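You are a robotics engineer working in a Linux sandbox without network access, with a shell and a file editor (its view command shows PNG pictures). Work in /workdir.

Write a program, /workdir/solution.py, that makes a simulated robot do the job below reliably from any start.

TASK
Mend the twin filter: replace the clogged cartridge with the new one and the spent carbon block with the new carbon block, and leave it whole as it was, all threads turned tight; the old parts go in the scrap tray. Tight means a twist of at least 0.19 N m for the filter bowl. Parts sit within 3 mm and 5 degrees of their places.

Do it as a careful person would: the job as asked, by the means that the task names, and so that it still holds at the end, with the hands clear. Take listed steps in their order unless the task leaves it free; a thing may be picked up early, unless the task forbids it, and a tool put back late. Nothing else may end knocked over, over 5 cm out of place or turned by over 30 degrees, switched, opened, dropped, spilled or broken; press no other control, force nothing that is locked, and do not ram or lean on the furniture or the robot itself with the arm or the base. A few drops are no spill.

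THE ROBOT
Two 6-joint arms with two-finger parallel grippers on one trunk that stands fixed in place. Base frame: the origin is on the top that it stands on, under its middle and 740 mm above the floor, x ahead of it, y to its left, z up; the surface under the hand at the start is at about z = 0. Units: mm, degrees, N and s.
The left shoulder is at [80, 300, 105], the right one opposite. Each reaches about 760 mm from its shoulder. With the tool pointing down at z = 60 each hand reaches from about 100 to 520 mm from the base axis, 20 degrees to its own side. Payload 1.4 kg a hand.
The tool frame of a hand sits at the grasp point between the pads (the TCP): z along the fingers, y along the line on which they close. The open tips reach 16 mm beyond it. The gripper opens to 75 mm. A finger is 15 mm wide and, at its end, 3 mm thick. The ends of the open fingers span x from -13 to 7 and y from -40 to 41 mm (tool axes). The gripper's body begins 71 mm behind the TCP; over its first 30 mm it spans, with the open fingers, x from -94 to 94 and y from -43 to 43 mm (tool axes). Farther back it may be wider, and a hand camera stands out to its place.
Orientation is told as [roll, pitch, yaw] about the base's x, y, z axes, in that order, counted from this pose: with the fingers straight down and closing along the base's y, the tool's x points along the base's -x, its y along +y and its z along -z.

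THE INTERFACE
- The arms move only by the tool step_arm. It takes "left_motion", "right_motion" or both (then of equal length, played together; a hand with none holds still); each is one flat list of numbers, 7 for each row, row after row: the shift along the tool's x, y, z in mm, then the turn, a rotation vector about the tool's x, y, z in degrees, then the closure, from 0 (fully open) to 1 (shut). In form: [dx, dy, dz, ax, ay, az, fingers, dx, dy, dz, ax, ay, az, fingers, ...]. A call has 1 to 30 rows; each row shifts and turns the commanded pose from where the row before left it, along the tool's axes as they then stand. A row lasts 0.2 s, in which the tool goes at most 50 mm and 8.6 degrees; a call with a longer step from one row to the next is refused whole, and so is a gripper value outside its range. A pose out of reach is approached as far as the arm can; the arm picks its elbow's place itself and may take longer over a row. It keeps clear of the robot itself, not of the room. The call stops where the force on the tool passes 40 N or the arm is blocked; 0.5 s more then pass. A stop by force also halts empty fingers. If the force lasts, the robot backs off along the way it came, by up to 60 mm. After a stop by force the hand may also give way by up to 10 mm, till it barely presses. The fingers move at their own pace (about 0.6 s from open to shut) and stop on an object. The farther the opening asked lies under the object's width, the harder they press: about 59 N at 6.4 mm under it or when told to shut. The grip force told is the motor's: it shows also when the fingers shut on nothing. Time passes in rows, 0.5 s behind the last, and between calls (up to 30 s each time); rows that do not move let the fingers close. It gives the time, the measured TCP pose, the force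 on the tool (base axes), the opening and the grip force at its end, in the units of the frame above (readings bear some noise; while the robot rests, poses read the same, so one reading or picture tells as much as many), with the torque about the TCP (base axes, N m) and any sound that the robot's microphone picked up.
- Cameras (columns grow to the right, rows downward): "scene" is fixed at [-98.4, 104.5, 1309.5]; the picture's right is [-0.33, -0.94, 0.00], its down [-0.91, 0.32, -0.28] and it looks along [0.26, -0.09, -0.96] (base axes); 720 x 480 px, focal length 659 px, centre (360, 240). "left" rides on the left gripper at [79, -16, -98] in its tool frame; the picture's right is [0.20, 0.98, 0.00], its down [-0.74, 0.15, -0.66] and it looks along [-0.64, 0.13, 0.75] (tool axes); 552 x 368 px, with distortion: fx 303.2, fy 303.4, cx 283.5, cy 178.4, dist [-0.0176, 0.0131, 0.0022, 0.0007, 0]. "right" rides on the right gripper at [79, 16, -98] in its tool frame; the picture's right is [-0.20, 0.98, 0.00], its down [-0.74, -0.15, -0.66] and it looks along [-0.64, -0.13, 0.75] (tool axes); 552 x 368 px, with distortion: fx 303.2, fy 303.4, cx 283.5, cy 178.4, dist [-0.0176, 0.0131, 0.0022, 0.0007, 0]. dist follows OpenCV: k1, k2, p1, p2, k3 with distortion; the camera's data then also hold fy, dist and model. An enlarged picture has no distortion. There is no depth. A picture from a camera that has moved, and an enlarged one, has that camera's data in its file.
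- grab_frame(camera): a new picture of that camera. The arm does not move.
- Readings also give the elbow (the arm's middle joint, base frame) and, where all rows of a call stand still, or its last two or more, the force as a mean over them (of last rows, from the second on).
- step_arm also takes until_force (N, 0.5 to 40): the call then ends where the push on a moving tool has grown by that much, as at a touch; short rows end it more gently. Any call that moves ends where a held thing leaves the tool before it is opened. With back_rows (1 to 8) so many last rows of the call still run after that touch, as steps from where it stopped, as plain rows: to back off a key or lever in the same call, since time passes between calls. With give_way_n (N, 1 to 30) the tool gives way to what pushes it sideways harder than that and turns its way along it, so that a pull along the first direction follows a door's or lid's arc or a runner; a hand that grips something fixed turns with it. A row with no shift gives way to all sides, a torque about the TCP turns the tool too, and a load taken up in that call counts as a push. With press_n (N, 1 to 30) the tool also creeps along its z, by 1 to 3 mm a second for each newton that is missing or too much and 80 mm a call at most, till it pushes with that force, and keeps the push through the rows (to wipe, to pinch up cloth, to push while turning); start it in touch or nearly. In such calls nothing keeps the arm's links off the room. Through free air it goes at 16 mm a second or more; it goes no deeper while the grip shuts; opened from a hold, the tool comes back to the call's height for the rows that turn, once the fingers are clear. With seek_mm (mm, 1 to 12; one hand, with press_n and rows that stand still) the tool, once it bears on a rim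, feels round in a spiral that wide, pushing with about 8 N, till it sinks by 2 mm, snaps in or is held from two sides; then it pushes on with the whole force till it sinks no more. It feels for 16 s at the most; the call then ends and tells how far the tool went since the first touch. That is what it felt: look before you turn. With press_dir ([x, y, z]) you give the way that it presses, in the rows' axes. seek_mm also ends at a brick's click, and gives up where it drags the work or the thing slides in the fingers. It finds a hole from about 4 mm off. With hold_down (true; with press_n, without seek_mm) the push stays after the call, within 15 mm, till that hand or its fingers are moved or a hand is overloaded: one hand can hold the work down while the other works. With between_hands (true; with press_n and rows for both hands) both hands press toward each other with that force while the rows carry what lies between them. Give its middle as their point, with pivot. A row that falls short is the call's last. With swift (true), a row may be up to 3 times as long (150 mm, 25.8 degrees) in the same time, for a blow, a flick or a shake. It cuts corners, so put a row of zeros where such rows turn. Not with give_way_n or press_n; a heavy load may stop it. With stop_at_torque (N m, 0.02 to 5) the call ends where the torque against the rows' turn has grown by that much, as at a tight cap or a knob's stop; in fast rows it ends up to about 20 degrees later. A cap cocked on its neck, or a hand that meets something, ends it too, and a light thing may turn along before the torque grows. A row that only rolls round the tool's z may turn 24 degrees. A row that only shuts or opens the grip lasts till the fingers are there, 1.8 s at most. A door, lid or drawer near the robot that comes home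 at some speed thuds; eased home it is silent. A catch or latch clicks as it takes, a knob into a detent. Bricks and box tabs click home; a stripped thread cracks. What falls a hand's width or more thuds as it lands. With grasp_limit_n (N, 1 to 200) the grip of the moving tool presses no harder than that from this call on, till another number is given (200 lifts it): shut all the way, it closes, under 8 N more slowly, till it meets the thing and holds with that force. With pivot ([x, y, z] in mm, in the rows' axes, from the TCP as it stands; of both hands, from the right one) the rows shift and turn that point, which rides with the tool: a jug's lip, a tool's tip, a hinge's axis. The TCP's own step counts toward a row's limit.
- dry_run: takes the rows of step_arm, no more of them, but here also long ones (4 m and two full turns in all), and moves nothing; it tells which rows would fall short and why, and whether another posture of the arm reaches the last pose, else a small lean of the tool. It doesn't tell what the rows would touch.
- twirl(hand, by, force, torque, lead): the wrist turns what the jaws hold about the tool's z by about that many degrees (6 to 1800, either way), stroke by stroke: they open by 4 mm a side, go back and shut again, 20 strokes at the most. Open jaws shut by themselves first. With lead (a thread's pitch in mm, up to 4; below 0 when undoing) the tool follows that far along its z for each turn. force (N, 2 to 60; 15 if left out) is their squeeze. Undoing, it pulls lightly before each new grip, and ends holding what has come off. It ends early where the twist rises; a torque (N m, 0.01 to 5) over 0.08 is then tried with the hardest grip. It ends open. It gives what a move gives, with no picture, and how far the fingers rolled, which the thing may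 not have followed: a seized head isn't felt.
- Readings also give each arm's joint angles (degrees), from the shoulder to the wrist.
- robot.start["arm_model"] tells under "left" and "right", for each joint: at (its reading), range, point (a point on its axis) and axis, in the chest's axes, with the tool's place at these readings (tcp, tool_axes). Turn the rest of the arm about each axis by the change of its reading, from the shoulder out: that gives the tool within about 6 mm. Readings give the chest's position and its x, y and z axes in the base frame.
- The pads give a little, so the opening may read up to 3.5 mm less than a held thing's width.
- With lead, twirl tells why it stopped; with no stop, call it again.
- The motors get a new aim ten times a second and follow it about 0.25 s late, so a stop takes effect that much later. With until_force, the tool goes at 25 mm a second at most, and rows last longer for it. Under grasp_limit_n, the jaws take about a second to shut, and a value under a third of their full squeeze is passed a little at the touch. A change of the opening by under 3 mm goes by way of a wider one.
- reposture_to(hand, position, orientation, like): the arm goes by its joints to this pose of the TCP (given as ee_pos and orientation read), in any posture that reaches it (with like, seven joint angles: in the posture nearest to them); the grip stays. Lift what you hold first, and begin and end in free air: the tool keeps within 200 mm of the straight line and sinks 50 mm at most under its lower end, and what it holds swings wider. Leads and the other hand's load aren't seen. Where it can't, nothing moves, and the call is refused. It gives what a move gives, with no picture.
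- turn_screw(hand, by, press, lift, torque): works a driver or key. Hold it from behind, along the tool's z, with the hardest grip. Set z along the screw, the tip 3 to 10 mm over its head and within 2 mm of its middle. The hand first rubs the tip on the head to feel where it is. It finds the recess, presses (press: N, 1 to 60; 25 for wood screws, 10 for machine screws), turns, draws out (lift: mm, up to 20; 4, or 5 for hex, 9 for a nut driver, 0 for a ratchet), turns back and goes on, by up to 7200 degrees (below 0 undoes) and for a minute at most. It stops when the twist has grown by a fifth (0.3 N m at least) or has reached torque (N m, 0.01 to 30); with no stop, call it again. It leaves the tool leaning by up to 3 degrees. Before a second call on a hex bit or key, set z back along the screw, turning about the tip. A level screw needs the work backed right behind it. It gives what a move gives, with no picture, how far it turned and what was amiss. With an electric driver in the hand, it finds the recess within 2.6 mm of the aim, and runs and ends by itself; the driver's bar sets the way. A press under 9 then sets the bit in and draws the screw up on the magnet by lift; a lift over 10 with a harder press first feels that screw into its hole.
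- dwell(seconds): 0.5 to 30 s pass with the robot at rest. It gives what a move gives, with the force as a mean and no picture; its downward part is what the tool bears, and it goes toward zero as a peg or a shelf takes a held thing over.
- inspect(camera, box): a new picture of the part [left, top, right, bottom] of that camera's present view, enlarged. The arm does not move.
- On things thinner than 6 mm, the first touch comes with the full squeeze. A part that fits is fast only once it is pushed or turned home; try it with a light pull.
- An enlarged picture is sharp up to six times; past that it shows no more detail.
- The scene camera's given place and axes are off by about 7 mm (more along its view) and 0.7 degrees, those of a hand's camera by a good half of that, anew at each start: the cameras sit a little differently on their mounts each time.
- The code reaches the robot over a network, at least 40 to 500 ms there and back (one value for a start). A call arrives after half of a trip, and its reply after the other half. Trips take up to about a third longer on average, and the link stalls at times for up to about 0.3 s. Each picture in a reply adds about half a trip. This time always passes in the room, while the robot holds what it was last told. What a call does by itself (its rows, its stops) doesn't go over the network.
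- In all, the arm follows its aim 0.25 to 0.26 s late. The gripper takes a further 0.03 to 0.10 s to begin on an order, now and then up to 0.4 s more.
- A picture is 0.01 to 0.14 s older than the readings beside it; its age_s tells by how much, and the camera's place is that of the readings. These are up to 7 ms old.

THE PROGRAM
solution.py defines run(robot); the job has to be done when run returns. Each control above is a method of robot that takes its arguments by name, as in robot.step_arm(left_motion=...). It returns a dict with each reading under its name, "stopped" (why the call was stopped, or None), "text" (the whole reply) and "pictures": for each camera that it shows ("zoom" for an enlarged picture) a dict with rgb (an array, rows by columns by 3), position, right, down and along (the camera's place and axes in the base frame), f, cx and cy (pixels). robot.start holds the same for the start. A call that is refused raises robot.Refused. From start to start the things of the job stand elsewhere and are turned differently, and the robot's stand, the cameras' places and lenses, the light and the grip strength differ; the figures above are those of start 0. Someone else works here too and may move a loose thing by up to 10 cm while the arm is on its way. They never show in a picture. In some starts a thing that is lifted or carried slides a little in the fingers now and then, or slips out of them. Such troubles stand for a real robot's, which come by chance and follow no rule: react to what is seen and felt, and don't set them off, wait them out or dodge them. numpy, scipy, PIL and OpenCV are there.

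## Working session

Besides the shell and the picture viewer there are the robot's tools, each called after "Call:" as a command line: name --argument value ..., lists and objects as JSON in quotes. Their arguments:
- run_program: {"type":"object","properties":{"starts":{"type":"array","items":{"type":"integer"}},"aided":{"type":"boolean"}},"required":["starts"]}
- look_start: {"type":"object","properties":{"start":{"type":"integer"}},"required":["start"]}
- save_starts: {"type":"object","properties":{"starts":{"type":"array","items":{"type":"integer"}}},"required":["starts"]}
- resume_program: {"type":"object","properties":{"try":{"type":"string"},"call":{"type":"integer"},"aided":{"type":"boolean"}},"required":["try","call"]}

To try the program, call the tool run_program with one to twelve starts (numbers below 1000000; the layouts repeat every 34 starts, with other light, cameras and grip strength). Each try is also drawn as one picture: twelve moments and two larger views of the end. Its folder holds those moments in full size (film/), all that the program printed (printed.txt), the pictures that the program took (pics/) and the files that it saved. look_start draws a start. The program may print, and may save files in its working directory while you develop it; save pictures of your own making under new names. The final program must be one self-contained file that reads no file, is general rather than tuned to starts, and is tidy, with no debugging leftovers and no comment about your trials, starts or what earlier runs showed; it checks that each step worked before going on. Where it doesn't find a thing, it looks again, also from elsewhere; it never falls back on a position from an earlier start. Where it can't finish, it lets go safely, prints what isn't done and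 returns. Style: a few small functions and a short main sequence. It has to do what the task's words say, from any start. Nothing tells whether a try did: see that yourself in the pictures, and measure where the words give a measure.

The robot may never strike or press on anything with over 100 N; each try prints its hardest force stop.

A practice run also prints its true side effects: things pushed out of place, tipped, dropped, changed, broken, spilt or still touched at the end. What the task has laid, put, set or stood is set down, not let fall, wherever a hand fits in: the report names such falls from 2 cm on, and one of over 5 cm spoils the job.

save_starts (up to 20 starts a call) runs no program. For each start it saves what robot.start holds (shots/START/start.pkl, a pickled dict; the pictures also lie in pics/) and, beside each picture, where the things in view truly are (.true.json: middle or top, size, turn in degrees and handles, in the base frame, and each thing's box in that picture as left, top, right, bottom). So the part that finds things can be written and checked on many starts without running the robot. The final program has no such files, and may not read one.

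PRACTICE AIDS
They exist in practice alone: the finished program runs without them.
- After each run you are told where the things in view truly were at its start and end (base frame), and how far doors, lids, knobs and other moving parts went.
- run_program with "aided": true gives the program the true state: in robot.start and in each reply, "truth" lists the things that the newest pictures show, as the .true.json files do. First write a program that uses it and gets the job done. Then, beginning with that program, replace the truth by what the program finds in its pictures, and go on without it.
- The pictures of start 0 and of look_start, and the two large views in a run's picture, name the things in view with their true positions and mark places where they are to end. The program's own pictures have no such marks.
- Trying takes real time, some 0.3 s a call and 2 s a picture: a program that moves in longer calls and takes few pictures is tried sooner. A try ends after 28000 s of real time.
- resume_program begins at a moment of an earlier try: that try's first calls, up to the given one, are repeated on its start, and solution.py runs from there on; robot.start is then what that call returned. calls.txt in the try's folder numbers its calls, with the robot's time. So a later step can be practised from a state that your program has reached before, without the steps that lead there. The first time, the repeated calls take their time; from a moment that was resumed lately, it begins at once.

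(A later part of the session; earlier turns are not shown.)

```bash
cd /workdir && cat src/a_geom.py src/b_shapes.py
```

```text
"""Mend the twin filter: swap its cartridge and its carbon block and screw both bowls tight.

Each arm finds the filter with its hand camera and calibrates itself on it. From then on all places
are kept in the filter's frame: origin on the table under its middle, y toward the sediment bowl.
Units are mm, degrees, N and N m.
"""
from collections import namedtuple
from contextlib import suppress
from functools import cache, partial, reduce
from itertools import product, takewhile
from operator import itemgetter

import cv2
import numpy as np
from scipy.optimize import least_squares


class Trouble(Exception):
    """The job can't go on."""


class Setback(Trouble):
    """A step has to be begun again, after a search for the things that are missing."""

    def __init__(self, why, *missing):
        super().__init__(why)
        self.missing = missing


# ---------------------------------------------------------------- geometry

Pose = namedtuple("Pose", "p R")
X, Y, Z = np.eye(3)
ORIGIN = Pose(np.zeros(3), np.eye(3))
first = itemgetter(0)


def rot(vector):
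    return cv2.Rodrigues(np.radians(np.asarray(vector, float)))[0]


def rotvec(matrix):
    return np.degrees(cv2.Rodrigues(matrix)[0].ravel())


def unit(v):
    return v / np.maximum(np.linalg.norm(v, axis=-1, keepdims=True), 1e-9)


def ramp(x, low, high):
    return np.clip((x - low) / (high - low), 0, 1)


def upright(point, yaw=0.0):
    return Pose(np.asarray(point, float), rot(yaw * Z))


def tipped(point, angle, yaw=0.0):
    """A pose whose z axis is tipped from the upright toward the yaw."""
    return Pose(np.asarray(point, float), rot(yaw * Z) @ rot(angle * Y))


def yaw_of(pose, near=0):
    return near + (np.degrees(np.arctan2(-pose.R[0, 1], pose.R[1, 1])) - near + 180) % 360 - 180


def apart(a, b):
    """Distance between points as seen from above."""
    return np.linalg.norm(a[..., :2] - b[..., :2], axis=-1)


def shifted(pose, by):
    return Pose(pose.p + by, pose.R)


def compose(a, b):
    return Pose(a.p + a.R @ b.p, a.R @ b.R)


def relative(a, b):
    """Pose b as seen from pose a."""
    return Pose(a.R.T @ (b.p - a.p), a.R.T @ b.R)


def moved(pose, step):
    """The pose after a step along and about its own axes."""
    return compose(pose, Pose(step[:3], rot(step[3:])))


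def step_between(a, b):
    """The step that moves pose a onto pose b."""
    between = relative(a, b)
    return np.concatenate([between.p, rotvec(between.R)])


def jacobian(function, x, step=0.01):
    base = function(x)
    return base, np.stack([(function(x + step * e) - base) / step for e in np.eye(len(x))], -1)


def linearised(sight, state):
    """The pose that sight(state) gives, and how it steps as the state changes."""
    pose = sight(state)
    return pose, jacobian(lambda x: step_between(pose, sight(x)), state)[1]


def tool_axes(roll, pitch, yaw):
    return rot(yaw * Z) @ rot(pitch * Y) @ rot(roll * X) @ np.diag([-1.0, 1.0, -1.0])


class Chain:
    """Kinematics of one arm."""

    JOINTS = [0, 1, 3, 4, 5, 6]

    def __init__(self, model, chest):
        self.rest = np.array(model["at"])[self.JOINTS]
        self.low, self.high = np.array(model["range"])[self.JOINTS].T
        self.points = np.array(model["point"])[self.JOINTS] + chest
        self.axes = unit(np.array(model["axis"])[self.JOINTS])
        self.tool = Pose(np.array(model["tcp"]) + chest, rot(rotvec(np.array(model["tool_axes"]).T)))

    def links(self, q):
        """Tool pose, and the place and direction of each joint's axis."""
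        link, points, axes = ORIGIN, [], []
        for point, axis, angle in zip(self.points, self.axes, q - self.rest):
            turn = rot(axis * angle)
            link = compose(link, Pose(point - turn @ point, turn))
            points.append(link.p + link.R @ point)
            axes.append(link.R @ axis)
        return compose(link, self.tool), np.array(points), np.array(axes)

    def forward(self, q):
        return self.links(q)[0]

    def inverse(self, pose, q):
        """Joint angles near q that give the pose, or None."""
        for _ in range(20):
            tool, points, axes = self.links(q)
            miss = np.concatenate([pose.p - tool.p, rotvec(pose.R @ tool.R.T)])
            if np.abs(miss).max() < 0.02:
                return q
            rates = np.vstack([np.radians(np.cross(axes, tool.p - points)).T, axes.T])
            step = np.linalg.lstsq(rates, miss, rcond=1e-4)[0]
            q = q + step * min(1, 30 / np.abs(step).max())
        return None


# ---------------------------------------------------------------- what things look like

NOT_WOOD, WHITE, DARK, BLUE, GREEN, GLASS, INK = range(7)

# A shape is a list of convex pieces; each hides the outlines of those before it.
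Piece = namedtuple("Piece", "cloud tint")

# A pattern is a list of level regions that should (weight > 0) or should not have a tint.
Patch = namedtuple("Patch", "z tint region weight")

# A way to rest on the table: tipped by an angle, it shows a pattern at one of some yaws.
Rest = namedtuple("Rest", "angle yaws pattern")

Kind = namedtuple("Kind", "radius height shape rests")


def drum(radius, low, high):
    angles = np.linspace(0, 2 * np.pi, 48, endpoint=False)
    return np.array([[radius * np.cos(a), radius * np.sin(a), z] for z in (low, high) for a in angles])


def rounded_box(half_x, half_y, height, radius):
    ball = [tipped(ORIGIN.p, *angles).R[:, 2] for angles in product(np.linspace(0, 180, 9), np.arange(0, 360, 22.5))]
    corners = np.array([[x * (half_x - radius), y * (half_y - radius), z]
                        for x in (-1, 1) for y in (-1, 1) for z in (radius, height - radius)])
    return np.unique((corners[:, None] + radius * np.array(ball)).reshape(-1, 3).round(3), axis=0)


def beyond(points, half_x, half_y):
    """How far points lie outside a rectangle, as seen from above."""
    return np.maximum(abs(points[..., 0]) - half_x, abs(points[..., 1]) - half_y)


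def ring(inner, outer, centre=ORIGIN.p):
    return lambda points: abs(2 * apart(points, centre) - inner - outer) <= outer - inner


def border(half_x, half_y, inner, outer, x=0):
    return lambda points: abs(2 * beyond(points - x * X, half_x, half_y) - inner - outer) <= outer - inner


def placed(shape, pose):
    return [Piece(piece.cloud @ pose.R.T + pose.p, piece.tint) for piece in shape]


def resting(kind, spot, angle, yaw=0.0):
    """The pose of a thing's foot when the thing rests, tipped by 0, 90 or 180 degrees, with its middle over a spot."""
    pose = tipped(spot + (kind.radius if angle == 90 else kind.height / 2) * Z, angle, yaw)
    return shifted(pose, -kind.height / 2 * pose.R[:, 2])


# Cross-sections of a finger in the tool frame: z, front x, back x, thickness.
FINGER = [[16.7, 4.4, -7.4, 2.65], [-11.9, 6.3, -29, 6.2], [-44.3, 7.6, -47.9, 18.3],
          [-56, 8, -98, 25], [-72, 8, -100, 25]]

# Balls (x, y, z, radius) round the camera's bracket and the wrist.
WRIST = [[30, 0, -110, 15], [-44, 0, -115, 45], [-44, 0, -170, 45], [-44, 0, -225, 45]]


def fingers(gap, sections=len(FINGER)):
    corners = np.array([[[[x, side * (gap / 2 + y), z] for x in (front, back) for y in (0, thick)]
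                         for z, front, back, thick in FINGER[:sections]] for side in (-1, 1)])
    return [Piece(np.vstack(pair), NOT_WOOD) for finger in corners for pair in zip(finger, finger[1:])]


@cache
def finger_skin(gap):
    """Points all over both fingers, as balls of no size."""
    sections = FINGER + [np.mean(pair, axis=0) for pair in zip(FINGER, FINGER[1:3])]
    return np.array([[x, side * (gap / 2 + y), z, 0] for z, front, back, thick in sections
                     for x, side, y in product(np.linspace(back, front, 4), (-1, 1), (0, thick))])


def capped(tint):
    return [Piece(drum(20.9, 0, 7), tint), Piece(drum(20.5, 8, 85), None), Piece(drum(20.9, 84.7, 92), tint)]


CARTRIDGE = Kind(21, 92, capped(BLUE), [
    Rest(0, [0], [Patch(92, BLUE, ring(0, 17), 2), Patch(92, BLUE, ring(26, 34), -1)]),
    Rest(90, range(90, 270, 10), [Patch(26, BLUE, border(5, 16, -99, 0, x), 1) for x in (-43, 43)]
         + [Patch(26, BLUE, border(24, 20, -99, 0), -0.5), Patch(26, BLUE, border(46, 21, 14, 24), -0.5)])])

BLOCK = Kind(21, 92, [Piece(drum(20.7, 0, 92), INK)], [
    Rest(0, [0], [Patch(z, DARK, ring(0, 16), 1) for z in (10, 50, 92)]
         + [Patch(z, DARK, ring(27, 35), -1) for z in (10, 92)]),
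    Rest(90, range(90, 270, 10), [Patch(21, DARK, border(46, 21, -99, -3), 1),
                                  Patch(21, DARK, border(46, 21, 8, 18), -1)])])
SPENT_BLOCK = BLOCK._replace(shape=capped(INK))

GLASS_WALL = np.vstack([drum(19.15 + 9 * np.cos(a), 17, 92.6 + 9 * np.sin(a)) for a in np.radians([0, 22, 45, 67, 90])])
BOWL = Kind(29.5, 102.5, [Piece(GLASS_WALL, GLASS), Piece(drum(29.45, 0.4, 17), BLUE)], [
    Rest(angle, [0], [Patch(z, BLUE, ring(23, 30), 2), Patch(z, BLUE, ring(0, 12), -0.5),
                      Patch(z, BLUE, ring(38, 46), -1)]) for angle, z in ((0, 8), (180, 94))] + [
    Rest(90, range(0, 360, 10), [Patch(32, BLUE, border(8, 27, -99, 0, -43), 1.5),
                                 Patch(30, NOT_WOOD, border(38, 24, -99, 0, 8), 0.5),
                                 Patch(30, BLUE, border(51, 29, 12, 22), -0.5)])])

TRAY_SIZE, TRAY_FLOOR = (85, 65), 4
TRAY_RIM = rounded_box(*TRAY_SIZE, 30, 12) * [1, 1, 0]
TRAY = Kind(107, 30, [Piece(np.vstack([TRAY_RIM + 3 * Z, TRAY_RIM + 29 * Z]), GREEN)], [
    Rest(0, range(0, 180, 5), [Patch(28, GREEN, border(*TRAY_SIZE, -99, -3), 1),
                               Patch(28, GREEN, border(*TRAY_SIZE, 3, 15), -1)])])

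SEDIMENT, CARBON = np.array([0, 52, 28.0]), np.array([0, -52, 28.0])
THREAD_PITCH, THREAD_DEPTH, TIGHT = 3.0, 6.5, 0.19

BASE_SIZE = (50, 100)
FILTER_SHAPE = ([Piece(rounded_box(11.8, 122, 5.2, 0), NOT_WOOD), Piece(rounded_box(50.15, 100.1, 28, 4.7), NOT_WOOD)]
                + placed(BOWL.shape, upright(CARBON)) + placed(BOWL.shape + CARTRIDGE.shape[2:], upright(SEDIMENT)))
FILTER_PATTERN = [
    Patch(28, NOT_WOOD, border(*BASE_SIZE, -99, -3), 1), Patch(28, WHITE, border(*BASE_SIZE, -16, -4), 1),
    Patch(14, NOT_WOOD, border(*BASE_SIZE, 8, 22), -1.5), Patch(14, BLUE, ring(0, 7, 60 * X + 60 * Y), 0.2),
    Patch(36, BLUE, ring(22, 30, SEDIMENT), 0.5), Patch(36, BLUE, ring(22, 30, CARBON), 0.5),
    Patch(120, BLUE, ring(0, 18, SEDIMENT), 0.5), Patch(120, BLUE, ring(0, 18, CARBON), -0.5)]

# Fixed obstacles as upright posts (x, y, radius, top): the filter's in its own frame, the robot's in its own.
FITTINGS = [(37, -91, 5, 105), (46, -106, 8, 112), (56, -122, 8, 112), (64, -135, 8, 108), (60, 60, 9, 22)]
ROBOT_FEET = [(0, 0, 58, 65), (0, 0, 46, 115), (-25, 0, 43, 220), (60, 300, 68, 160), (60, -300, 68, 160)]
WALL_Y = -515
```

```bash
cd /workdir && cat src/c_vision.py
```

```text
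# ---------------------------------------------------------------- pictures

# A fitted pose. For a pose that lies a step away the misfit is root @ step - rest.
# Of the outline's points that can be seen, count lie on an edge.
Fit = namedtuple("Fit", "pose root rest count seen")


def sample(image, uv):
    flat = uv.astype(np.float32).reshape(len(uv), -1, 2)
    values = cv2.remap(image, flat[..., 0], flat[..., 1], cv2.INTER_LINEAR, borderMode=cv2.BORDER_CONSTANT)
    return values.reshape(uv.shape[:-1] + image.shape[2:])


def grown(mask, pixels):
    return cv2.dilate(mask, np.ones((2 * pixels + 1,) * 2))


def tint_maps(colour, grey_mask, free):
    """How much each pixel has each tint; the colour cast is taken from what is known to be grey."""
    log = np.log(colour)
    r, g, b = (log - np.median((log - log[..., 1:2])[grey_mask], axis=0)).transpose(2, 0, 1)
    green = ramp(g - np.maximum(r, b), 0.05, 0.14)
    blue = ramp(b - r, 0.12, 0.40) * (1 - green)
    wood = ramp(r - b, 0.12, 0.36) * (1 - green)
    table = wood * free > 0.5
    neutral = 1 - green - blue - wood
    white = neutral * ramp(b - np.percentile(b[table] if table.any() else b, 35), 0.4, 0.9)
    dark = neutral - 0.7 * white
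    return np.stack([1 - wood, white, dark, blue, green, np.clip(3 * (b - r), -3, 1), 0.6 * dark - r]).astype(np.float32)


class View:
    """A picture of a hand camera. The poses that its methods take are in the camera's frame."""

    def __init__(self, picture, tool, gap, margin):
        self.focal = np.array([picture["f"], picture.get("fy", picture["f"])])
        self.centre = np.array([picture["cx"], picture["cy"]]) - 0.5
        self.dist = picture.get("dist", np.zeros(5))
        self.colour = cv2.GaussianBlur(picture["rgb"].astype(np.float32), (0, 0), 0.8) + 5
        hand = self.cover(fingers(gap), tool)
        self.inside = np.zeros_like(hand)
        self.inside[3:-75, 3:-3] = 1
        self.free = self.inside * (1 - grown(hand, margin))
        self.tints = tint_maps(self.colour, grown(1 - hand, 12) == 0, self.free)

    def project(self, points, pose):
        q = points @ pose.R.T + pose.p
        x, y = np.moveaxis(q[..., :2] / np.maximum(q[..., 2:], 5), -1, 0)
        k1, k2, p1, p2, k3 = self.dist
        r = np.minimum(x * x + y * y, 2)
        gain = 1 + r * (k1 + r * (k2 + r * k3))
        bent = [x * gain + 2 * p1 * x * y + p2 * (r + 2 * x * x), y * gain + p1 * (r + 2 * y * y) + 2 * p2 * x * y]
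        return np.clip(np.stack(bent, -1) * self.focal + self.centre, -9000, 9000)

    def cover(self, shape, pose):
        """Mask of the pixels that a shape takes up."""
        mask = np.zeros(self.colour.shape[:2], np.float32)
        for piece in shape:
            cv2.fillConvexPoly(mask, cv2.convexHull(self.project(piece.cloud, pose).round().astype(np.int32)), 1)
        return mask

    def outline(self, shape, pose):
        """Points on the unhidden outlines of a shape, their outward normals in the picture and their tints."""
        hidden, found = np.zeros_like(self.free), []
        for piece in reversed(shape):
            if piece.tint is not None:
                uv = self.project(piece.cloud, pose)
                hull = cv2.convexHull(uv.astype(np.float32), returnPoints=False).ravel()
                hull = np.append(hull, hull[0])
                run = np.append(0, np.cumsum(np.linalg.norm(np.diff(uv[hull], axis=0), axis=1) + 1e-6))
                marks = np.linspace(0, run[-1], int(np.clip(run[-1] / 4, 8, 300)), endpoint=False)
                ahead, points, behind = (np.stack([np.interp((marks + d) % run[-1], run, c) for c in piece.cloud[hull].T], -1)
                                         for d in (1, 0, -1))
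                along = unit(self.project(ahead, pose) - self.project(behind, pose))
                keep = sample(hidden, self.project(points, pose)) == 0
                found.append((points[keep], along[keep, ::-1] * [1, -1], np.full(keep.sum(), piece.tint)))
            hidden = np.maximum(hidden, grown(self.cover([piece], pose), 1))
        return [np.concatenate(column) for column in zip(*found)]

    def contrast(self, uv, normals, tints, width, free):
        """How much more the inside of an edge has its tint than the outside; zero where it can't be seen."""
        result = np.zeros(uv.shape[:-1], np.float32)
        for tint in np.unique(tints):
            rows = tints == tint
            step = width * normals[rows, None]
            result[rows] = sample(self.tints[tint], uv[rows] - step) - sample(self.tints[tint], uv[rows] + step)
        return np.clip(result, -1, 1) * sample(free, uv)

    def slopes(self, points, pose):
        """The points' places in the picture, and their rates for a step of the shape."""
        return jacobian(lambda step: self.project(points, moved(pose, step)), np.zeros(6))

    def search(self, shape, pose, spread, free):
        """Coarse fit: sample ever closer round the poses whose outline best parts the colours."""
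        points, normals, tints = self.outline(shape, pose)
        few = slice(None, None, len(points) // 120 + 1)
        uv, slopes = self.slopes(points[few], pose)
        mean, scatter, random = np.zeros(6), np.eye(6) * 1.5, np.random.default_rng(0)
        for width in (7, 5, 3.5, 2.5):
            trials = mean + random.standard_normal((1500, 6)) @ scatter.T
            places = uv[:, None] + (slopes @ spread @ trials.T).transpose(0, 2, 1)
            score = self.contrast(places, normals[few], tints[few], width, free).sum(0) - 0.3 * (trials ** 2).sum(1)
            best = trials[np.argsort(score)[-30:]]
            mean, scatter = best[-5:].mean(0), np.linalg.cholesky(1.5 * np.cov(best.T) + 1e-6 * np.eye(6))
        return mean

    def edge_shifts(self, uv, normals, tints, reach, free):
        """Distance from each outline point to the nearest edge of its tint, and how clear that edge is."""
        steps = np.arange(-reach, reach + 0.1, 0.25)
        lines, across = uv[:, None] + steps[:, None] * normals[:, None], normals[:, None]
        sharp = np.linalg.norm(sample(self.colour, lines - across) - sample(self.colour, lines + across), axis=2)
        peak = np.zeros(sharp.shape, bool)
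        peak[:, 1:-1] = (sharp[:, 1:-1] >= sharp[:, :-2]) & (sharp[:, 1:-1] > sharp[:, 2:])
        merit = peak * ramp(self.contrast(lines, normals, tints, 2, free), 0.1, 0.5) * ramp(sharp, 4, 16)
        best = (merit * np.sqrt(sharp) * (1 - 0.5 * (steps / reach) ** 2)).argmax(1)
        return steps[best], merit[np.arange(len(uv)), best]

    def align(self, shape, guess, spread, free):
        """Fit a shape's pose to the picture. The guess is off by a step of spread @ (unit normal noise)."""
        state = self.search(shape, guess, spread, free)
        for reach in (6, 4, 3, 3):
            pose = moved(guess, spread @ state)
            points, normals, tints = self.outline(shape, pose)
            uv, slopes = self.slopes(points, pose)
            shifts, merit = self.edge_shifts(uv, normals, tints, reach, free)
            rates = np.einsum("ni,nij->nj", normals, slopes)
            rows, change = rates @ spread, np.zeros(6)
            for scale in (reach / 2, reach / 4, reach / 6, reach / 6):
                weight = merit / (1 + ((shifts - rows @ change) / scale) ** 2)
                change = np.linalg.solve((rows.T * weight) @ rows + np.eye(6), (rows.T * weight) @ shifts - state)
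            state = state + change
        misses = shifts - rows @ change
        count = (merit * (np.abs(misses) < 1.2)).sum()
        basis, root = np.linalg.qr(np.vstack([rates * np.sqrt(weight)[:, None], 1e-6 * np.eye(6)]))
        self.debug = (uv, normals, shifts, merit, misses, points, tints)  # DEV
        rest = basis[:-6].T @ (misses * np.sqrt(weight))
        return Fit(moved(guess, spread @ state), root, rest, count, sample(free, uv).sum())


class TableMap:
    """What several views show on level planes over the table, on a grid in the robot's frame."""

    CELL = 4
    GRID = np.mgrid[-20:640:CELL, -540:540:CELL, :1][..., 0].transpose(1, 2, 0)
    OFFSETS = np.mgrid[-140:141:CELL, -140:141:CELL, :1][..., 0].transpose(1, 2, 0)

    def __init__(self, views, stand):
        self.views, self.stand, self.layers = views, stand, {}
        self.points = (self.GRID @ stand.R.T + stand.p) * [1, 1, 0]
        bare = np.max([cv2.blur(seen * (1 - value), (3, 3)) for seen, value in self.readings(0, NOT_WOOD)], axis=0)
        bare = np.pad(bare > 0.5, 1).astype(np.uint8)
        self.bare_room = self.CELL * cv2.distanceTransform(bare, cv2.DIST_L2, 5)[1:-1, 1:-1]

    def readings(self, z, tint):
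        """For each view: where the plane is in sight, and its tint there."""
        for view in self.views:
            uv = view.project(self.points + z * Z, relative(view.camera(), ORIGIN))
            yield sample(view.free, uv), sample(view.tints[tint], uv)

    def layer(self, z, tint):
        if (z, tint) not in self.layers:
            seen, value = np.array(list(self.readings(z, tint))).transpose(1, 0, 2, 3)
            self.layers[z, tint] = (seen * (2 * value - 1)).sum(0) / (seen.sum(0) + 0.2)
        return self.layers[z, tint]

    def matches(self, pattern, yaws, allowed=True, count=3):
        """The best places for a pattern, as (score up to 1, point, yaw)."""
        scores = np.zeros((len(yaws),) + self.GRID.shape[:2], np.float32)
        for (score, yaw), patch in product(zip(scores, yaws), pattern):
            kernel = patch.region(self.OFFSETS @ rot(yaw * Z)).astype(np.float32)
            layer = self.layer(patch.z, patch.tint)
            score += patch.weight * cv2.filter2D(layer, -1, kernel / kernel.sum(), borderType=cv2.BORDER_CONSTANT)
        scores = scores * allowed / sum(abs(patch.weight) for patch in pattern)
        for _ in range(count):
            k, i, j = np.unravel_index(scores.argmax(), scores.shape)
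            yield scores[k, i, j], self.points[i, j], yaws[k] + yaw_of(self.stand)
            scores[:, apart(self.points, self.points[i, j]) < 30] = -1
```

```bash
cd /workdir && cat src/d_arm.py
```

```text
# ---------------------------------------------------------------- one arm

OPEN = 75.0
CRUISE, OVERHEAD = 238.0, 160.0
PARKED = np.array([-7, -8, 85, 72, 90, 0.0])


def rows_needed(a, b, speed, turn):
    step = step_between(a, b)
    return max(np.linalg.norm(step[:3]) / speed, np.linalg.norm(step[3:]) / turn)


def stand_off(tool):
    """Where the hand looks from, before it closes in on a thing and after it has left it."""
    return shifted(tool, 55 * Z - 25 * ramp(tool.p[2], 40, 55) * unit(tool.R[:, 2] * [1, 1, 0]))


class Arm:
    """Moves one arm by true poses in the filter's frame, and learns from pictures how its readings err."""

    # Errors of the joint zeros (6), the shoulder's sag (1), the arm's stand (6) and the camera's mount (6).
    USUAL = np.concatenate([np.zeros(6), [0.008], np.zeros(12)])
    SIGMA = np.array([1, 1, 1, 2.5, 2.5, 2.5, 0.005, 25, 25, 7, 0.7, 0.7, 4, 2.5, 2.5, 5, 0.3, 0.3, 0.4])
    LOOSENESS = np.diag([0.5, 0.5, 0.5, 0.15, 0.15, 0.15]) ** 2

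    def __init__(self, robot, name):
        self.robot, self.name, self.reply = robot, name, robot.start
        self.chain = Chain(robot.start["arm_model"][name], np.array(robot.start["chest position"]))
        picture = robot.start["pictures"][name]
        axes = rot(rotvec(np.array([picture["right"], picture["down"], picture["along"]]).T))
        self.given_mount = relative(self.read_pose(), Pose(np.array(picture["position"]), axes))
        self.forget()
        self.command, self.free_moves = self.read_pose(), 0
        self.opening, self.load, self.grip = OPEN, None, None

    # -- readings and the model of their errors

    def forget(self):
        self.given_stand, self.sightings = ORIGIN, []
        self.state, self.doubt = np.zeros(len(self.SIGMA)), np.eye(len(self.SIGMA))

    def read(self, key):
        return self.reply[f"{self.name}_{key}"]

    def read_pose(self):
        return Pose(np.array(self.read("ee_pos")), tool_axes(*self.read("orientation")))

    def joints(self):
        return np.array(self.read("joint angles"))[Chain.JOINTS]

    def errors(self, state):
        return self.USUAL + self.SIGMA * (self.state if state is None else state)

    def stand(self, state=None):
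        return moved(self.given_stand, self.errors(state)[7:13])

    def mount(self, state=None):
        return moved(self.given_mount, self.errors(state)[13:])

    def bend(self, q, state=None):
        errors = self.errors(state)
        return errors[:6] + errors[6] * q * [0, 1, 0, 0, 0, 0]

    def tool(self, q=None, state=None):
        q = self.joints() if q is None else q
        return compose(self.stand(state), self.chain.forward(q + self.bend(q, state)))

    def camera(self, q, state=None):
        return compose(self.tool(q, state), self.mount(state))

    def load_pose(self, tool=None):
        return compose(tool or self.tool(), relative(self.grip, ORIGIN))

    def note_grip(self, pose):
        """Note how the tool holds a load that has this pose; parts are round, so their own turn is left out."""
        grip = relative(pose, self.tool())
        self.grip = compose(upright(ORIGIN.p, -yaw_of(grip)), grip)

    def foot(self):
        return compose(self.stand(), upright(self.chain.points[0])).p

    def feet(self):
        return [(*compose(self.stand(), upright([x, y, 0])).p[:2], radius, top) for x, y, radius, top in ROBOT_FEET]

    def bulk(self, tools, opening):
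        """Balls (x, y, z, radius) that cover the open hand and the wrist at some poses of the tool."""
        balls = np.vstack([finger_skin(opening), WRIST, [*(self.given_mount.p + [6, 0, -7]), 20]])
        return np.vstack([np.column_stack([balls[:, :3] @ tool.R.T + tool.p, balls[:, 3]]) for tool in tools])

    def heading(self, point):
        x, y, _ = point - self.foot()
        return np.degrees(np.arctan2(y, x))

    def solve(self, pose, margin=3):
        """Joint readings that bring the tool to a true pose, or None."""
        heading, sense = self.heading(pose.p), np.sign(self.chain.axes[[0, 5], 2])
        roll = yaw_of(pose, heading) - heading
        seed = np.array([sense[0] * (heading - yaw_of(self.stand())), 15, 90, 65, 90, sense[1] * roll])
        q = self.chain.inverse(relative(self.stand(), pose), seed)
        if q is None:
            return None
        elbow = compose(self.stand(), upright(self.chain.links(q)[1][2])).p
        q = q - self.bend(q - self.bend(q))
        return q if min(*(q - self.chain.low), *(self.chain.high - q), elbow[1] - WALL_Y - 72) > margin else None

    def reaches(self, tools, margin):
        return all(self.solve(tool, margin) is not None for tool in tools)

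    # -- looking

    def look(self):
        self.send([np.zeros(6)])
        picture = self.robot.grab_frame(camera=self.name)["pictures"][self.name]
        view = View(picture, relative(self.mount(), ORIGIN), self.read("finger_gap"), 4 if self.sightings else 12)
        view.camera = partial(self.camera, self.joints())
        view.rgb = picture["rgb"]  # DEV
        if self.load:
            self.measure_grip(view)
            view.free *= 1 - grown(view.cover(self.load.kind.shape, relative(view.camera(), self.load_pose())), 8)
        return view

    def measure_grip(self, view):
        """See how the load sits in the fingers; it may have slid down or swung."""
        def fit(slack, slide=0, swing=0):
            held = shifted(relative(self.grip, ORIGIN), -slide * self.tool().R[2])

            def sight(x):
                return relative(self.mount(), compose(moved(tipped(ORIGIN.p, swing), x * slack), held))
            fit = view.align(self.load.kind.shape, *linearised(sight, np.zeros(6)), view.inside)
            if slack[0] == 1: note("held", self.load.name, fit.count, fit.seen, step_between(sight(np.zeros(6)), fit.pose), view=view)  # DEV
            return fit

        near = fit([1, 0.5, 1, 0.5, 0.5, 0.01])
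        far = max((fit([3, 0.5, 5, 0.5, 5, 0.01], *start) for start in product((0, 15, 30), (-14, 0, 14))),
                  key=lambda fit: fit.count)
        best = far if far.count > 1.2 * near.count + 5 else near
        if best is far: note("SLID", far.count, far.seen, step_between(near.pose, far.pose), arm=self)  # DEV
        if best.count > 35:
            self.note_grip(compose(view.camera(), best.pose))

    def learn(self, view, shape, sight, free, share):
        """Fit a shape whose place in the camera's frame is sight(state), and refine the calibration by it."""
        guess, rates = linearised(sight, self.state)
        fit = view.align(shape, guess, np.linalg.cholesky(rates @ self.doubt @ rates.T + 4 * self.LOOSENESS), free)
        note(self.name, "learn", len(shape), fit.count, fit.seen, step_between(guess, fit.pose), view=view)  # DEV
        if fit.count < max(50, share * fit.seen):
            return False
        trust = np.linalg.inv(np.linalg.cholesky(np.eye(6) + fit.root @ self.LOOSENESS @ fit.root.T))
        self.sightings.append(lambda state: trust @ (fit.root @ step_between(fit.pose, sight(state)) - fit.rest))
        for spare in (30, 6):
            misfit, rates = jacobian(lambda state: np.concatenate([s(state) for s in self.sightings]), self.state)
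            weight = np.repeat(1 / (1 + (misfit.reshape(-1, 6) ** 2).sum(1) / spare ** 2), 6)
            weighted = rates.T * (weight if len(self.sightings) > 4 else 1)
            self.doubt = np.linalg.inv(weighted @ rates + np.eye(len(self.state)))
            self.state = self.state - self.doubt @ (weighted @ misfit + self.state)
        return True

    def learn_mount(self, view):
        shape = fingers(self.read("finger_gap"), 3)
        return self.learn(view, shape, lambda state: relative(self.mount(state), ORIGIN), view.inside, 0.2)

    def learn_filter(self, view):
        return self.learn(view, FILTER_SHAPE, lambda state: relative(view.camera(state), ORIGIN), view.free, 0.4)

    def aim(self, target, height, wrist):
        """Joint angles with the given wrist at which the target shows just above the finger tips."""
        def miss(q):
            tool = self.tool(np.append(q, wrist))
            seen = relative(compose(tool, self.mount()), upright(target)).p
            return [(tool.p[2] - height) / 10, seen[0] / seen[2], seen[1] / seen[2] + 0.25]
        guess = [np.sign(self.chain.axes[0, 2]) * (self.heading(target) - yaw_of(self.stand())), 0, 90]
        return np.append(least_squares(miss, guess, bounds=([-180, -28, 40], [180, 70, 145])).x, wrist)

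    # -- moving

    def send(self, rows, **options):
        """Play rows, keeping track of the commanded pose and of the load; returns why they were stopped, or None."""
        for batch in (rows[k:k + 30] for k in range(0, len(rows), 30)):
            motion = [float(x) for row in batch for x in (*row, 1 - self.opening / OPEN)]
            self.reply = self.robot.step_arm(**{self.name + "_motion": motion}, **options)
            stop = self.reply["stopped"]
            self.command = reduce(moved, batch, self.command)
            if stop or "press_n" in options or "out of reach" in self.reply["text"]:
                self.command, self.free_moves = self.read_pose(), 0
            if self.load and (self.read("finger_gap") < 2 * self.load.kind.radius - 12 or "left the tool" in str(stop)):
                thing, self.load = self.load, None
                thing.pose = thing.home
                raise Setback(f"the {thing.name} slipped out of the fingers", thing)
            if stop:
                note(self.name, "stopped", stop.split(";")[0].split(":")[-1][:60], self.read("force"), self.read("ft_torque"))  # DEV
                return stop
        return None

    def set_fingers(self, opening, force=200):
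        self.opening = opening
        self.send([np.zeros(6)], grasp_limit_n=force)

    def trace(self, joints_at, speed=40, turn=8, lead=False, **options):
        """Go along joints_at(0..1) at so many mm and degrees a row; with lead, the command keeps its lead."""
        count, excess = 1, np.inf
        while excess > 1 and count < 90:
            path = [joints_at(t) for t in np.linspace(0, 1, count + 1)]
            if any(q is None for q in path):
                raise Setback(f"the {self.name} arm can't reach")
            path = [self.chain.forward(q) for q in path]
            excess = max(rows_needed(a, b, speed, turn) for a, b in zip(path, path[1:]))
            count = max(count + 1, int(count * excess))
        poses = [self.read_pose() if lead else self.command]
        for pose in path[1:]:
            start, parts = poses[-1], int(rows_needed(poses[-1], pose, 49, 8.5)) + 1
            poses += [moved(start, step_between(start, pose) * (k + 1) / parts) for k in range(parts)]
        return self.send([step_between(a, b) for a, b in zip(poses, poses[1:])], **options)

    def arrived(self, stop):
        """End a move through free air, after which the reading tells about where the command lies."""
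        if stop:
            raise Setback(f"the {self.name} arm was {stop}")
        self.free_moves += 1
        self.command = moved(self.command, max(1 / self.free_moves, 0.2) * step_between(self.command, self.read_pose()))

    def swing(self, goal, speed=40):
        """A move in joint space; the elbow keeps the tool from dipping under both ends."""
        if goal is None:
            raise Setback(f"the {self.name} arm can't reach")
        start = self.joints()
        floor = min(self.tool(q).p[2] for q in (start, goal))

        def joints_at(t):
            q = start + t * (goal - start)
            return q - np.eye(6)[2] * max(floor - self.tool(q).p[2], 0) / 5
        self.arrived(self.trace(joints_at, speed))

    def slide(self, pose, speed=15, **options):
        """A straight move of the tool; returns why it was stopped, or None."""
        start = self.tool()
        step = step_between(start, pose)
        return self.trace(lambda t: self.solve(moved(start, t * step), margin=-5), speed, **options)

    def settle(self, pose):
        """Push the command on until the soft joints have really got to a nearby pose."""
        for _ in range(3):
            miss = step_between(self.tool(), pose)
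            if np.linalg.norm(miss[:3]) < 1 and np.linalg.norm(miss[3:]) < 0.6:
                break
            self.slide(pose, lead=True)

    def back_off(self):
        self.arrived(self.slide(stand_off(self.tool())))

    def come_clear(self):
        """Draw the hand back from whatever it is among, as far as it will go."""
        if self.tool().p[2] < OVERHEAD:
            with suppress(Setback):
                self.back_off()

    def cruising_height(self, pose):
        """The height at which the tool, turned as in this pose, and its load pass over everything."""
        pieces = placed(self.load.kind.shape, self.load_pose(pose)) if self.load else []
        return max([CRUISE] + [OVERHEAD + pose.p[2] - piece.cloud[:, 2].min() for piece in pieces])

    def above(self, pose):
        """Joint angles at cruising height over a pose, leaning and shifted outward as far as the arm needs."""
        point = np.append(pose.p[:2], max(pose.p[2], self.cruising_height(pose)))
        outward = rot(self.heading(point) * Z) @ X
        solutions = (self.solve(Pose(point + shift * outward, rot(lean * np.cross(outward, Z)) @ pose.R), margin=5)
                     for lean, shift in sorted(product(range(0, 60, 3), range(0, 100, 20)), key=sum))
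        facing = np.sign(self.chain.axes[0, 2]) * (self.heading(point) - yaw_of(self.stand()))
        return next((q for q in solutions if q is not None), np.append(facing, PARKED[1:]))

    def rise(self):
        if self.tool().p[2] < self.cruising_height(self.tool()) - 15:
            self.swing(self.above(self.tool()), 30)

    def travel(self, tool):
        """Up, across and down to the pose tool(); on the way, see whether the load has shifted."""
        for goal in (self.above, partial(self.solve, margin=0)):
            self.rise()
            if self.load:
                self.look()
                self.rise()
            self.swing(goal(tool()), 35)

    def retire(self):
        if np.abs(self.joints() - PARKED).max() > 8:
            self.rise()
            self.swing(PARKED)
```

```bash
cd /workdir && cat src/e_bench.py
```

```text
# ---------------------------------------------------------------- the bench and what is on it

# Heading and wrist angle for pictures of the table; height and wrist angles for close pictures of the filter.
SWEEPS = {"left": [(-12, 59), (12, 59), (35, 59)], "right": [(5, 90), (-5, 59), (20, 59), (44, 59)]}
CLOSE_LOOKS = [(235, (82, 72, 70)), (205, (82, 90, 45)), (195, (70, 90, 0)), (205, (82, 90, -50)),
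               (230, (82, 108, -70))]


class Thing:
    """A thing on the bench. Its home is where it sits on the filter; its pose is None while it is carried."""

    def __init__(self, name, kind, home=None, pose=None):
        self.name, self.kind, self.home, self.pose = name, kind, home, pose
        self.ends_known = True

    def along(self, share, pose=None):
        """A point of its axis, from the foot (0) to the top (1)."""
        return compose(pose or self.pose, upright(share * self.kind.height * Z)).p

    def is_home(self, pose):
        return bool(self.home and pose and pose.R[2, 2] > 0.9 and apart(pose.p, self.home.p) < 15)

    def at_home(self):
        return self.is_home(self.pose)

    def posts(self):
        top = max(piece.cloud[:, 2].max() for piece in placed(self.kind.shape, self.pose))
        return [(*self.along(share)[:2], self.kind.radius, top) for share in (0.15, 0.5, 0.85)]

    def opening(self):
        return OPEN if self.kind is BOWL else 60

    def lift(self, pose):
        """How far it goes straight up from a pose to come clear."""
        return 104 if self.kind is BOWL and self.is_home(pose) else 37


class Bench:
    """The two arms and what they know of the things on the table."""

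    def __init__(self, robot):
        self.left, self.right = self.arms = Arm(robot, "left"), Arm(robot, "right")
        sediment, carbon = upright(SEDIMENT), upright(CARBON)
        self.bowls = [Thing("sediment bowl", BOWL, shifted(sediment, THREAD_DEPTH * Z), sediment),
                      Thing("carbon bowl", BOWL, shifted(carbon, THREAD_DEPTH * Z), carbon)]
        self.old = [Thing("clogged cartridge", CARTRIDGE, sediment, sediment),
                    Thing("spent carbon block", SPENT_BLOCK, carbon, carbon)]
        self.new = [Thing("new cartridge", CARTRIDGE, sediment), Thing("new carbon block", BLOCK, carbon)]
        self.tray = Thing("scrap tray", TRAY)
        self.parts = self.bowls + self.old + self.new
        self.table = None

    def others(self, thing=None):
        return [part for part in self.parts if part.pose and part is not thing]

    def beyond_tray(self, points):
        return beyond((points - self.tray.pose.p) @ self.tray.pose.R, *TRAY_SIZE)

    def in_tray(self, thing):
        return bool(thing.pose and self.tray.pose) and self.beyond_tray(thing.along(0.5)) < 0

    def put(self, thing, pose):
        """Note the pose in which a thing rests; what is in the tray moves with it."""
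        if thing is self.tray:
            was, contents = thing.pose or pose, list(filter(self.in_tray, self.parts))
            thing.pose = upright(pose.p, yaw_of(pose) + 180 * round((yaw_of(was) - yaw_of(pose)) / 180))
            for part in contents:
                self.put(part, compose(thing.pose, relative(was, part.pose)))
        elif thing.is_home(pose):
            thing.pose = upright([*thing.home.p[:2], pose.p[2]])
        else:
            x, y, z = pose.R[:, 2]
            thing.pose = tipped(pose.p, 90 - 90 * round(z), np.degrees(np.arctan2(y, x)) * (round(z) == 0))

    # -- finding things

    def sweep(self, arm, turn):
        """Pictures straight down from a row of places."""
        arm.rise()
        views = []
        for heading, wrist in SWEEPS[arm.name]:
            arm.swing(np.array([heading + turn, abs(turn) - 23, 99 - abs(turn), 82, wrist, 105.0]), 48)
            views.append(arm.look())
        return views

    def calibrate(self, arm, stand):
        """Find the filter, unless the robot's stand is known, and look at it from several sides; returns the views."""
        for turn in (0, 12, -12):
            arm.forget()
            far, close, good = self.sweep(arm, turn), [], 0
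            for view in far:
                arm.learn_mount(view)
            if stand is None:
                score, point, yaw = next(TableMap(far, ORIGIN).matches(FILTER_PATTERN, range(0, 360, 4)))
                note("filter", score, point, yaw)  # DEV
            arm.given_stand = stand or relative(upright(point, yaw), ORIGIN)
            for height, wrist in CLOSE_LOOKS:
                arm.swing(arm.aim(40 * Z, height, wrist), 48)
                close.append(arm.look())
                good += arm.learn_filter(close[-1])
                arm.learn_mount(close[-1])
            arm.retire()
            if good + sum(arm.learn_filter(view) for view in far) > 3:
                note(arm.name, "errors", arm.errors(None))  # DEV
                return far + close
        raise Trouble(f"the {arm.name} camera did not make out the filter")

    def fit(self, view, thing, pose, slack):
        """Fit a thing that rests within about slack mm and degrees of a pose, where no nearer part hides it."""
        eye, middle, free = view.camera(), upright(thing.along(0.5, pose)), view.free
        for other in self.others(thing):
            if thing is self.tray or apart(other.along(0.5), eye.p) < apart(middle.p, eye.p):
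                free = free * (1 - grown(view.cover(other.kind.shape, relative(eye, other.pose)), 3))

        def sight(x):
            shift = moved(middle, x * [slack, slack, 1.5, 0.3, 0.3, min(slack, 6)])
            return relative(eye, compose(shift, relative(middle, pose)))
        fit = view.align(thing.kind.shape, *linearised(sight, np.zeros(6)), free)
        note("fit", thing.name, slack, fit.count, fit.seen, compose(eye, fit.pose).p - pose.p, view=view)  # DEV
        return fit._replace(pose=compose(eye, fit.pose))

    def confirm(self, view, thing):
        """Check in a close view that a thing is where it should be, and note its exact place."""
        near, far = (self.fit(view, thing, thing.pose, slack) for slack in (4, 14))
        fit = far if far.count > 1.2 * near.count + 5 else near
        if near.seen < 25:
            return
        if fit.count < 0.3 * near.seen:
            raise Setback(f"the {thing.name} is not in its place", thing)
        shift = apart(thing.along(0.5), thing.along(0.5, fit.pose))
        self.put(thing, fit.pose)
        if self.swap_ends(view, thing) or shift > 7:
            raise Setback(f"the {thing.name} is not as it seemed")

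    def swap_ends(self, view, thing):
        """Tell the ends of a fallen part apart by the dark bore in its foot; True if they had been mixed up."""
        eye = relative(thing.pose, view.camera())
        top = eye.p[2] > 0
        height = top * thing.kind.height
        bore, face = (view.project(drum(radius, height, height), relative(eye, ORIGIN)) for radius in (3, 13))
        if thing.kind.radius < 25: note("end", thing.name, top, abs(unit(eye.p - height * Z)[2]), sample(view.free, face).min(), np.median(sample(view.colour, bore)) / np.median(sample(view.colour, face)))  # DEV
        if thing.ends_known or abs(unit(eye.p - height * Z)[2]) < 0.45 or sample(view.free, bore).min() < 1:
            return False
        thing.ends_known = True
        mixed_up = top == (np.median(sample(view.colour, bore)) < 0.65 * np.median(sample(view.colour, face)))
        if mixed_up:
            self.put(thing, compose(thing.pose, tipped(thing.kind.height * Z, 180)))
        return mixed_up

    def guesses(self, thing):
        """Poses at which the table map shows something like the thing."""
        points = self.table.points
        allowed = beyond(points, *BASE_SIZE) > 10
        for x, y, radius, _ in [post for other in self.others(thing) if thing is not self.tray for post in other.posts()]:
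            allowed &= apart(points, np.array([x, y])) > radius + 8
        for x, y, radius, _ in self.right.feet():
            allowed &= apart(points, np.array([x, y])) > radius
        for rest in thing.kind.rests:
            for score, point, yaw in self.table.matches(rest.pattern, rest.yaws, allowed):
                note("guess", thing.name, rest.angle, score, point, yaw)  # DEV
                if score > 0.3:
                    yield resting(thing.kind, point, rest.angle, yaw)

    def verify(self, thing, pose):
        """How well the best views of the table bear out a guessed pose, and the pose as fitted."""
        def shown(view):
            return (view.free * view.cover(thing.kind.shape, relative(view.camera(), pose))).sum()
        fits = [self.fit(view, thing, pose, 5) for view in sorted(self.table.views, key=shown)[-3:] if shown(view) > 400]
        quality = sum(fit.count for fit in fits) / (sum(fit.seen for fit in fits) + 20)
        note("verify", thing.name, quality, pose.p, pose.R[:, 2])  # DEV
        return quality, max(fits, key=lambda fit: fit.count).pose if fits else pose

    def spot(self, thing, lost):
        """Look for a thing in the table map: where it was, or else where it may have got to."""
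        quality, pose = self.verify(thing, thing.pose) if thing.pose else (0, None)
        if not lost and quality > 0.3 and apart(pose.p, thing.pose.p) < 12:
            return True
        if quality < 0.6:
            guesses = (guess for guess in self.guesses(thing) if lost or apart(guess.p, thing.pose.p) < 140)
            quality, pose = max([(quality + 0.05, pose)] + [self.verify(thing, guess) for guess in guesses], key=first)
            if quality > 0.4 and thing in self.new and pose.R[2, 2] < 0.5:
                thing.ends_known = False
        if quality > 0.4:
            self.put(thing, pose)
            note("SPOT", thing.name, quality, thing.along(0.5), thing.pose.R[:, 2])  # DEV
        return quality > 0.4

    def find(self, missing, views=()):
        """Take stock of the loose things, looking again and from elsewhere as long as one is missing."""
        things = [thing for thing in [self.tray] + self.others() if thing not in missing and not thing.at_home()]
        things, views = things + missing, list(views)
        for turn in (0, 14, -14):
            for arm in self.arms if turn or not views else ():
                views += self.sweep(self.only(arm), turn)
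            self.table = TableMap(views, self.right.stand())
            things = [thing for thing in things if not self.spot(thing, thing in missing)]
            missing = [thing for thing in missing if thing in things]
            if not missing:
                return
        raise Trouble(f"the {missing[0].name} is not to be found")

    # -- room for the hands

    def only(self, arm):
        """Clear the way for one arm."""
        for other in self.arms:
            if other is not arm:
                other.retire()
        return arm

    def obstacles(self, arm, thing, pose):
        """Posts for all that stands about while a thing is handled at a pose."""
        parts = [part for part in self.others(thing) if apart(part.pose.p, pose.p) > 15]
        return np.array([post for part in parts for post in part.posts()] + FITTINGS + arm.feet())

    def clearance(self, balls, posts):
        """How near some balls (x, y, z, radius) come to the posts, the filter's base, the tray's rim or the wall."""
        points, radii, z = balls[:, :3], balls[:, 3:], balls[:, 2]
        gaps = [np.maximum(apart(points[:, None], posts) - posts[:, 2], z[:, None] - posts[:, 3]),
                np.maximum(beyond(points, *BASE_SIZE), z - SEDIMENT[2]),
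                np.maximum(abs(self.beyond_tray(points) + 2) - 2, z - TRAY.height),
                points[:, 1] - WALL_Y - 8]
        return (np.column_stack(gaps) - radii).min() if (z - 1.4 * radii[:, 0]).min() > 2 else -np.inf

    def free_places(self, arm, near):
        """Points of bare table in easy reach and well clear of the loose things, the best first."""
        points = self.table.points
        room = np.minimum(self.table.bare_room, np.minimum(self.beyond_tray(points), 75))
        for part in self.others():
            room = np.minimum(room, apart(points, part.along(0.5)) - 45)
        merit = room - 0.05 * apart(points, near) - 0.5 * np.maximum(abs(apart(points, arm.foot()) - 300) - 70, 0)
        merit[room < 40] = -np.inf
        for _ in range(3):
            if merit.max() > -np.inf:
                point = points.reshape(-1, 3)[merit.argmax()]
                merit[apart(points, point) < 70] = -np.inf
                yield point
```

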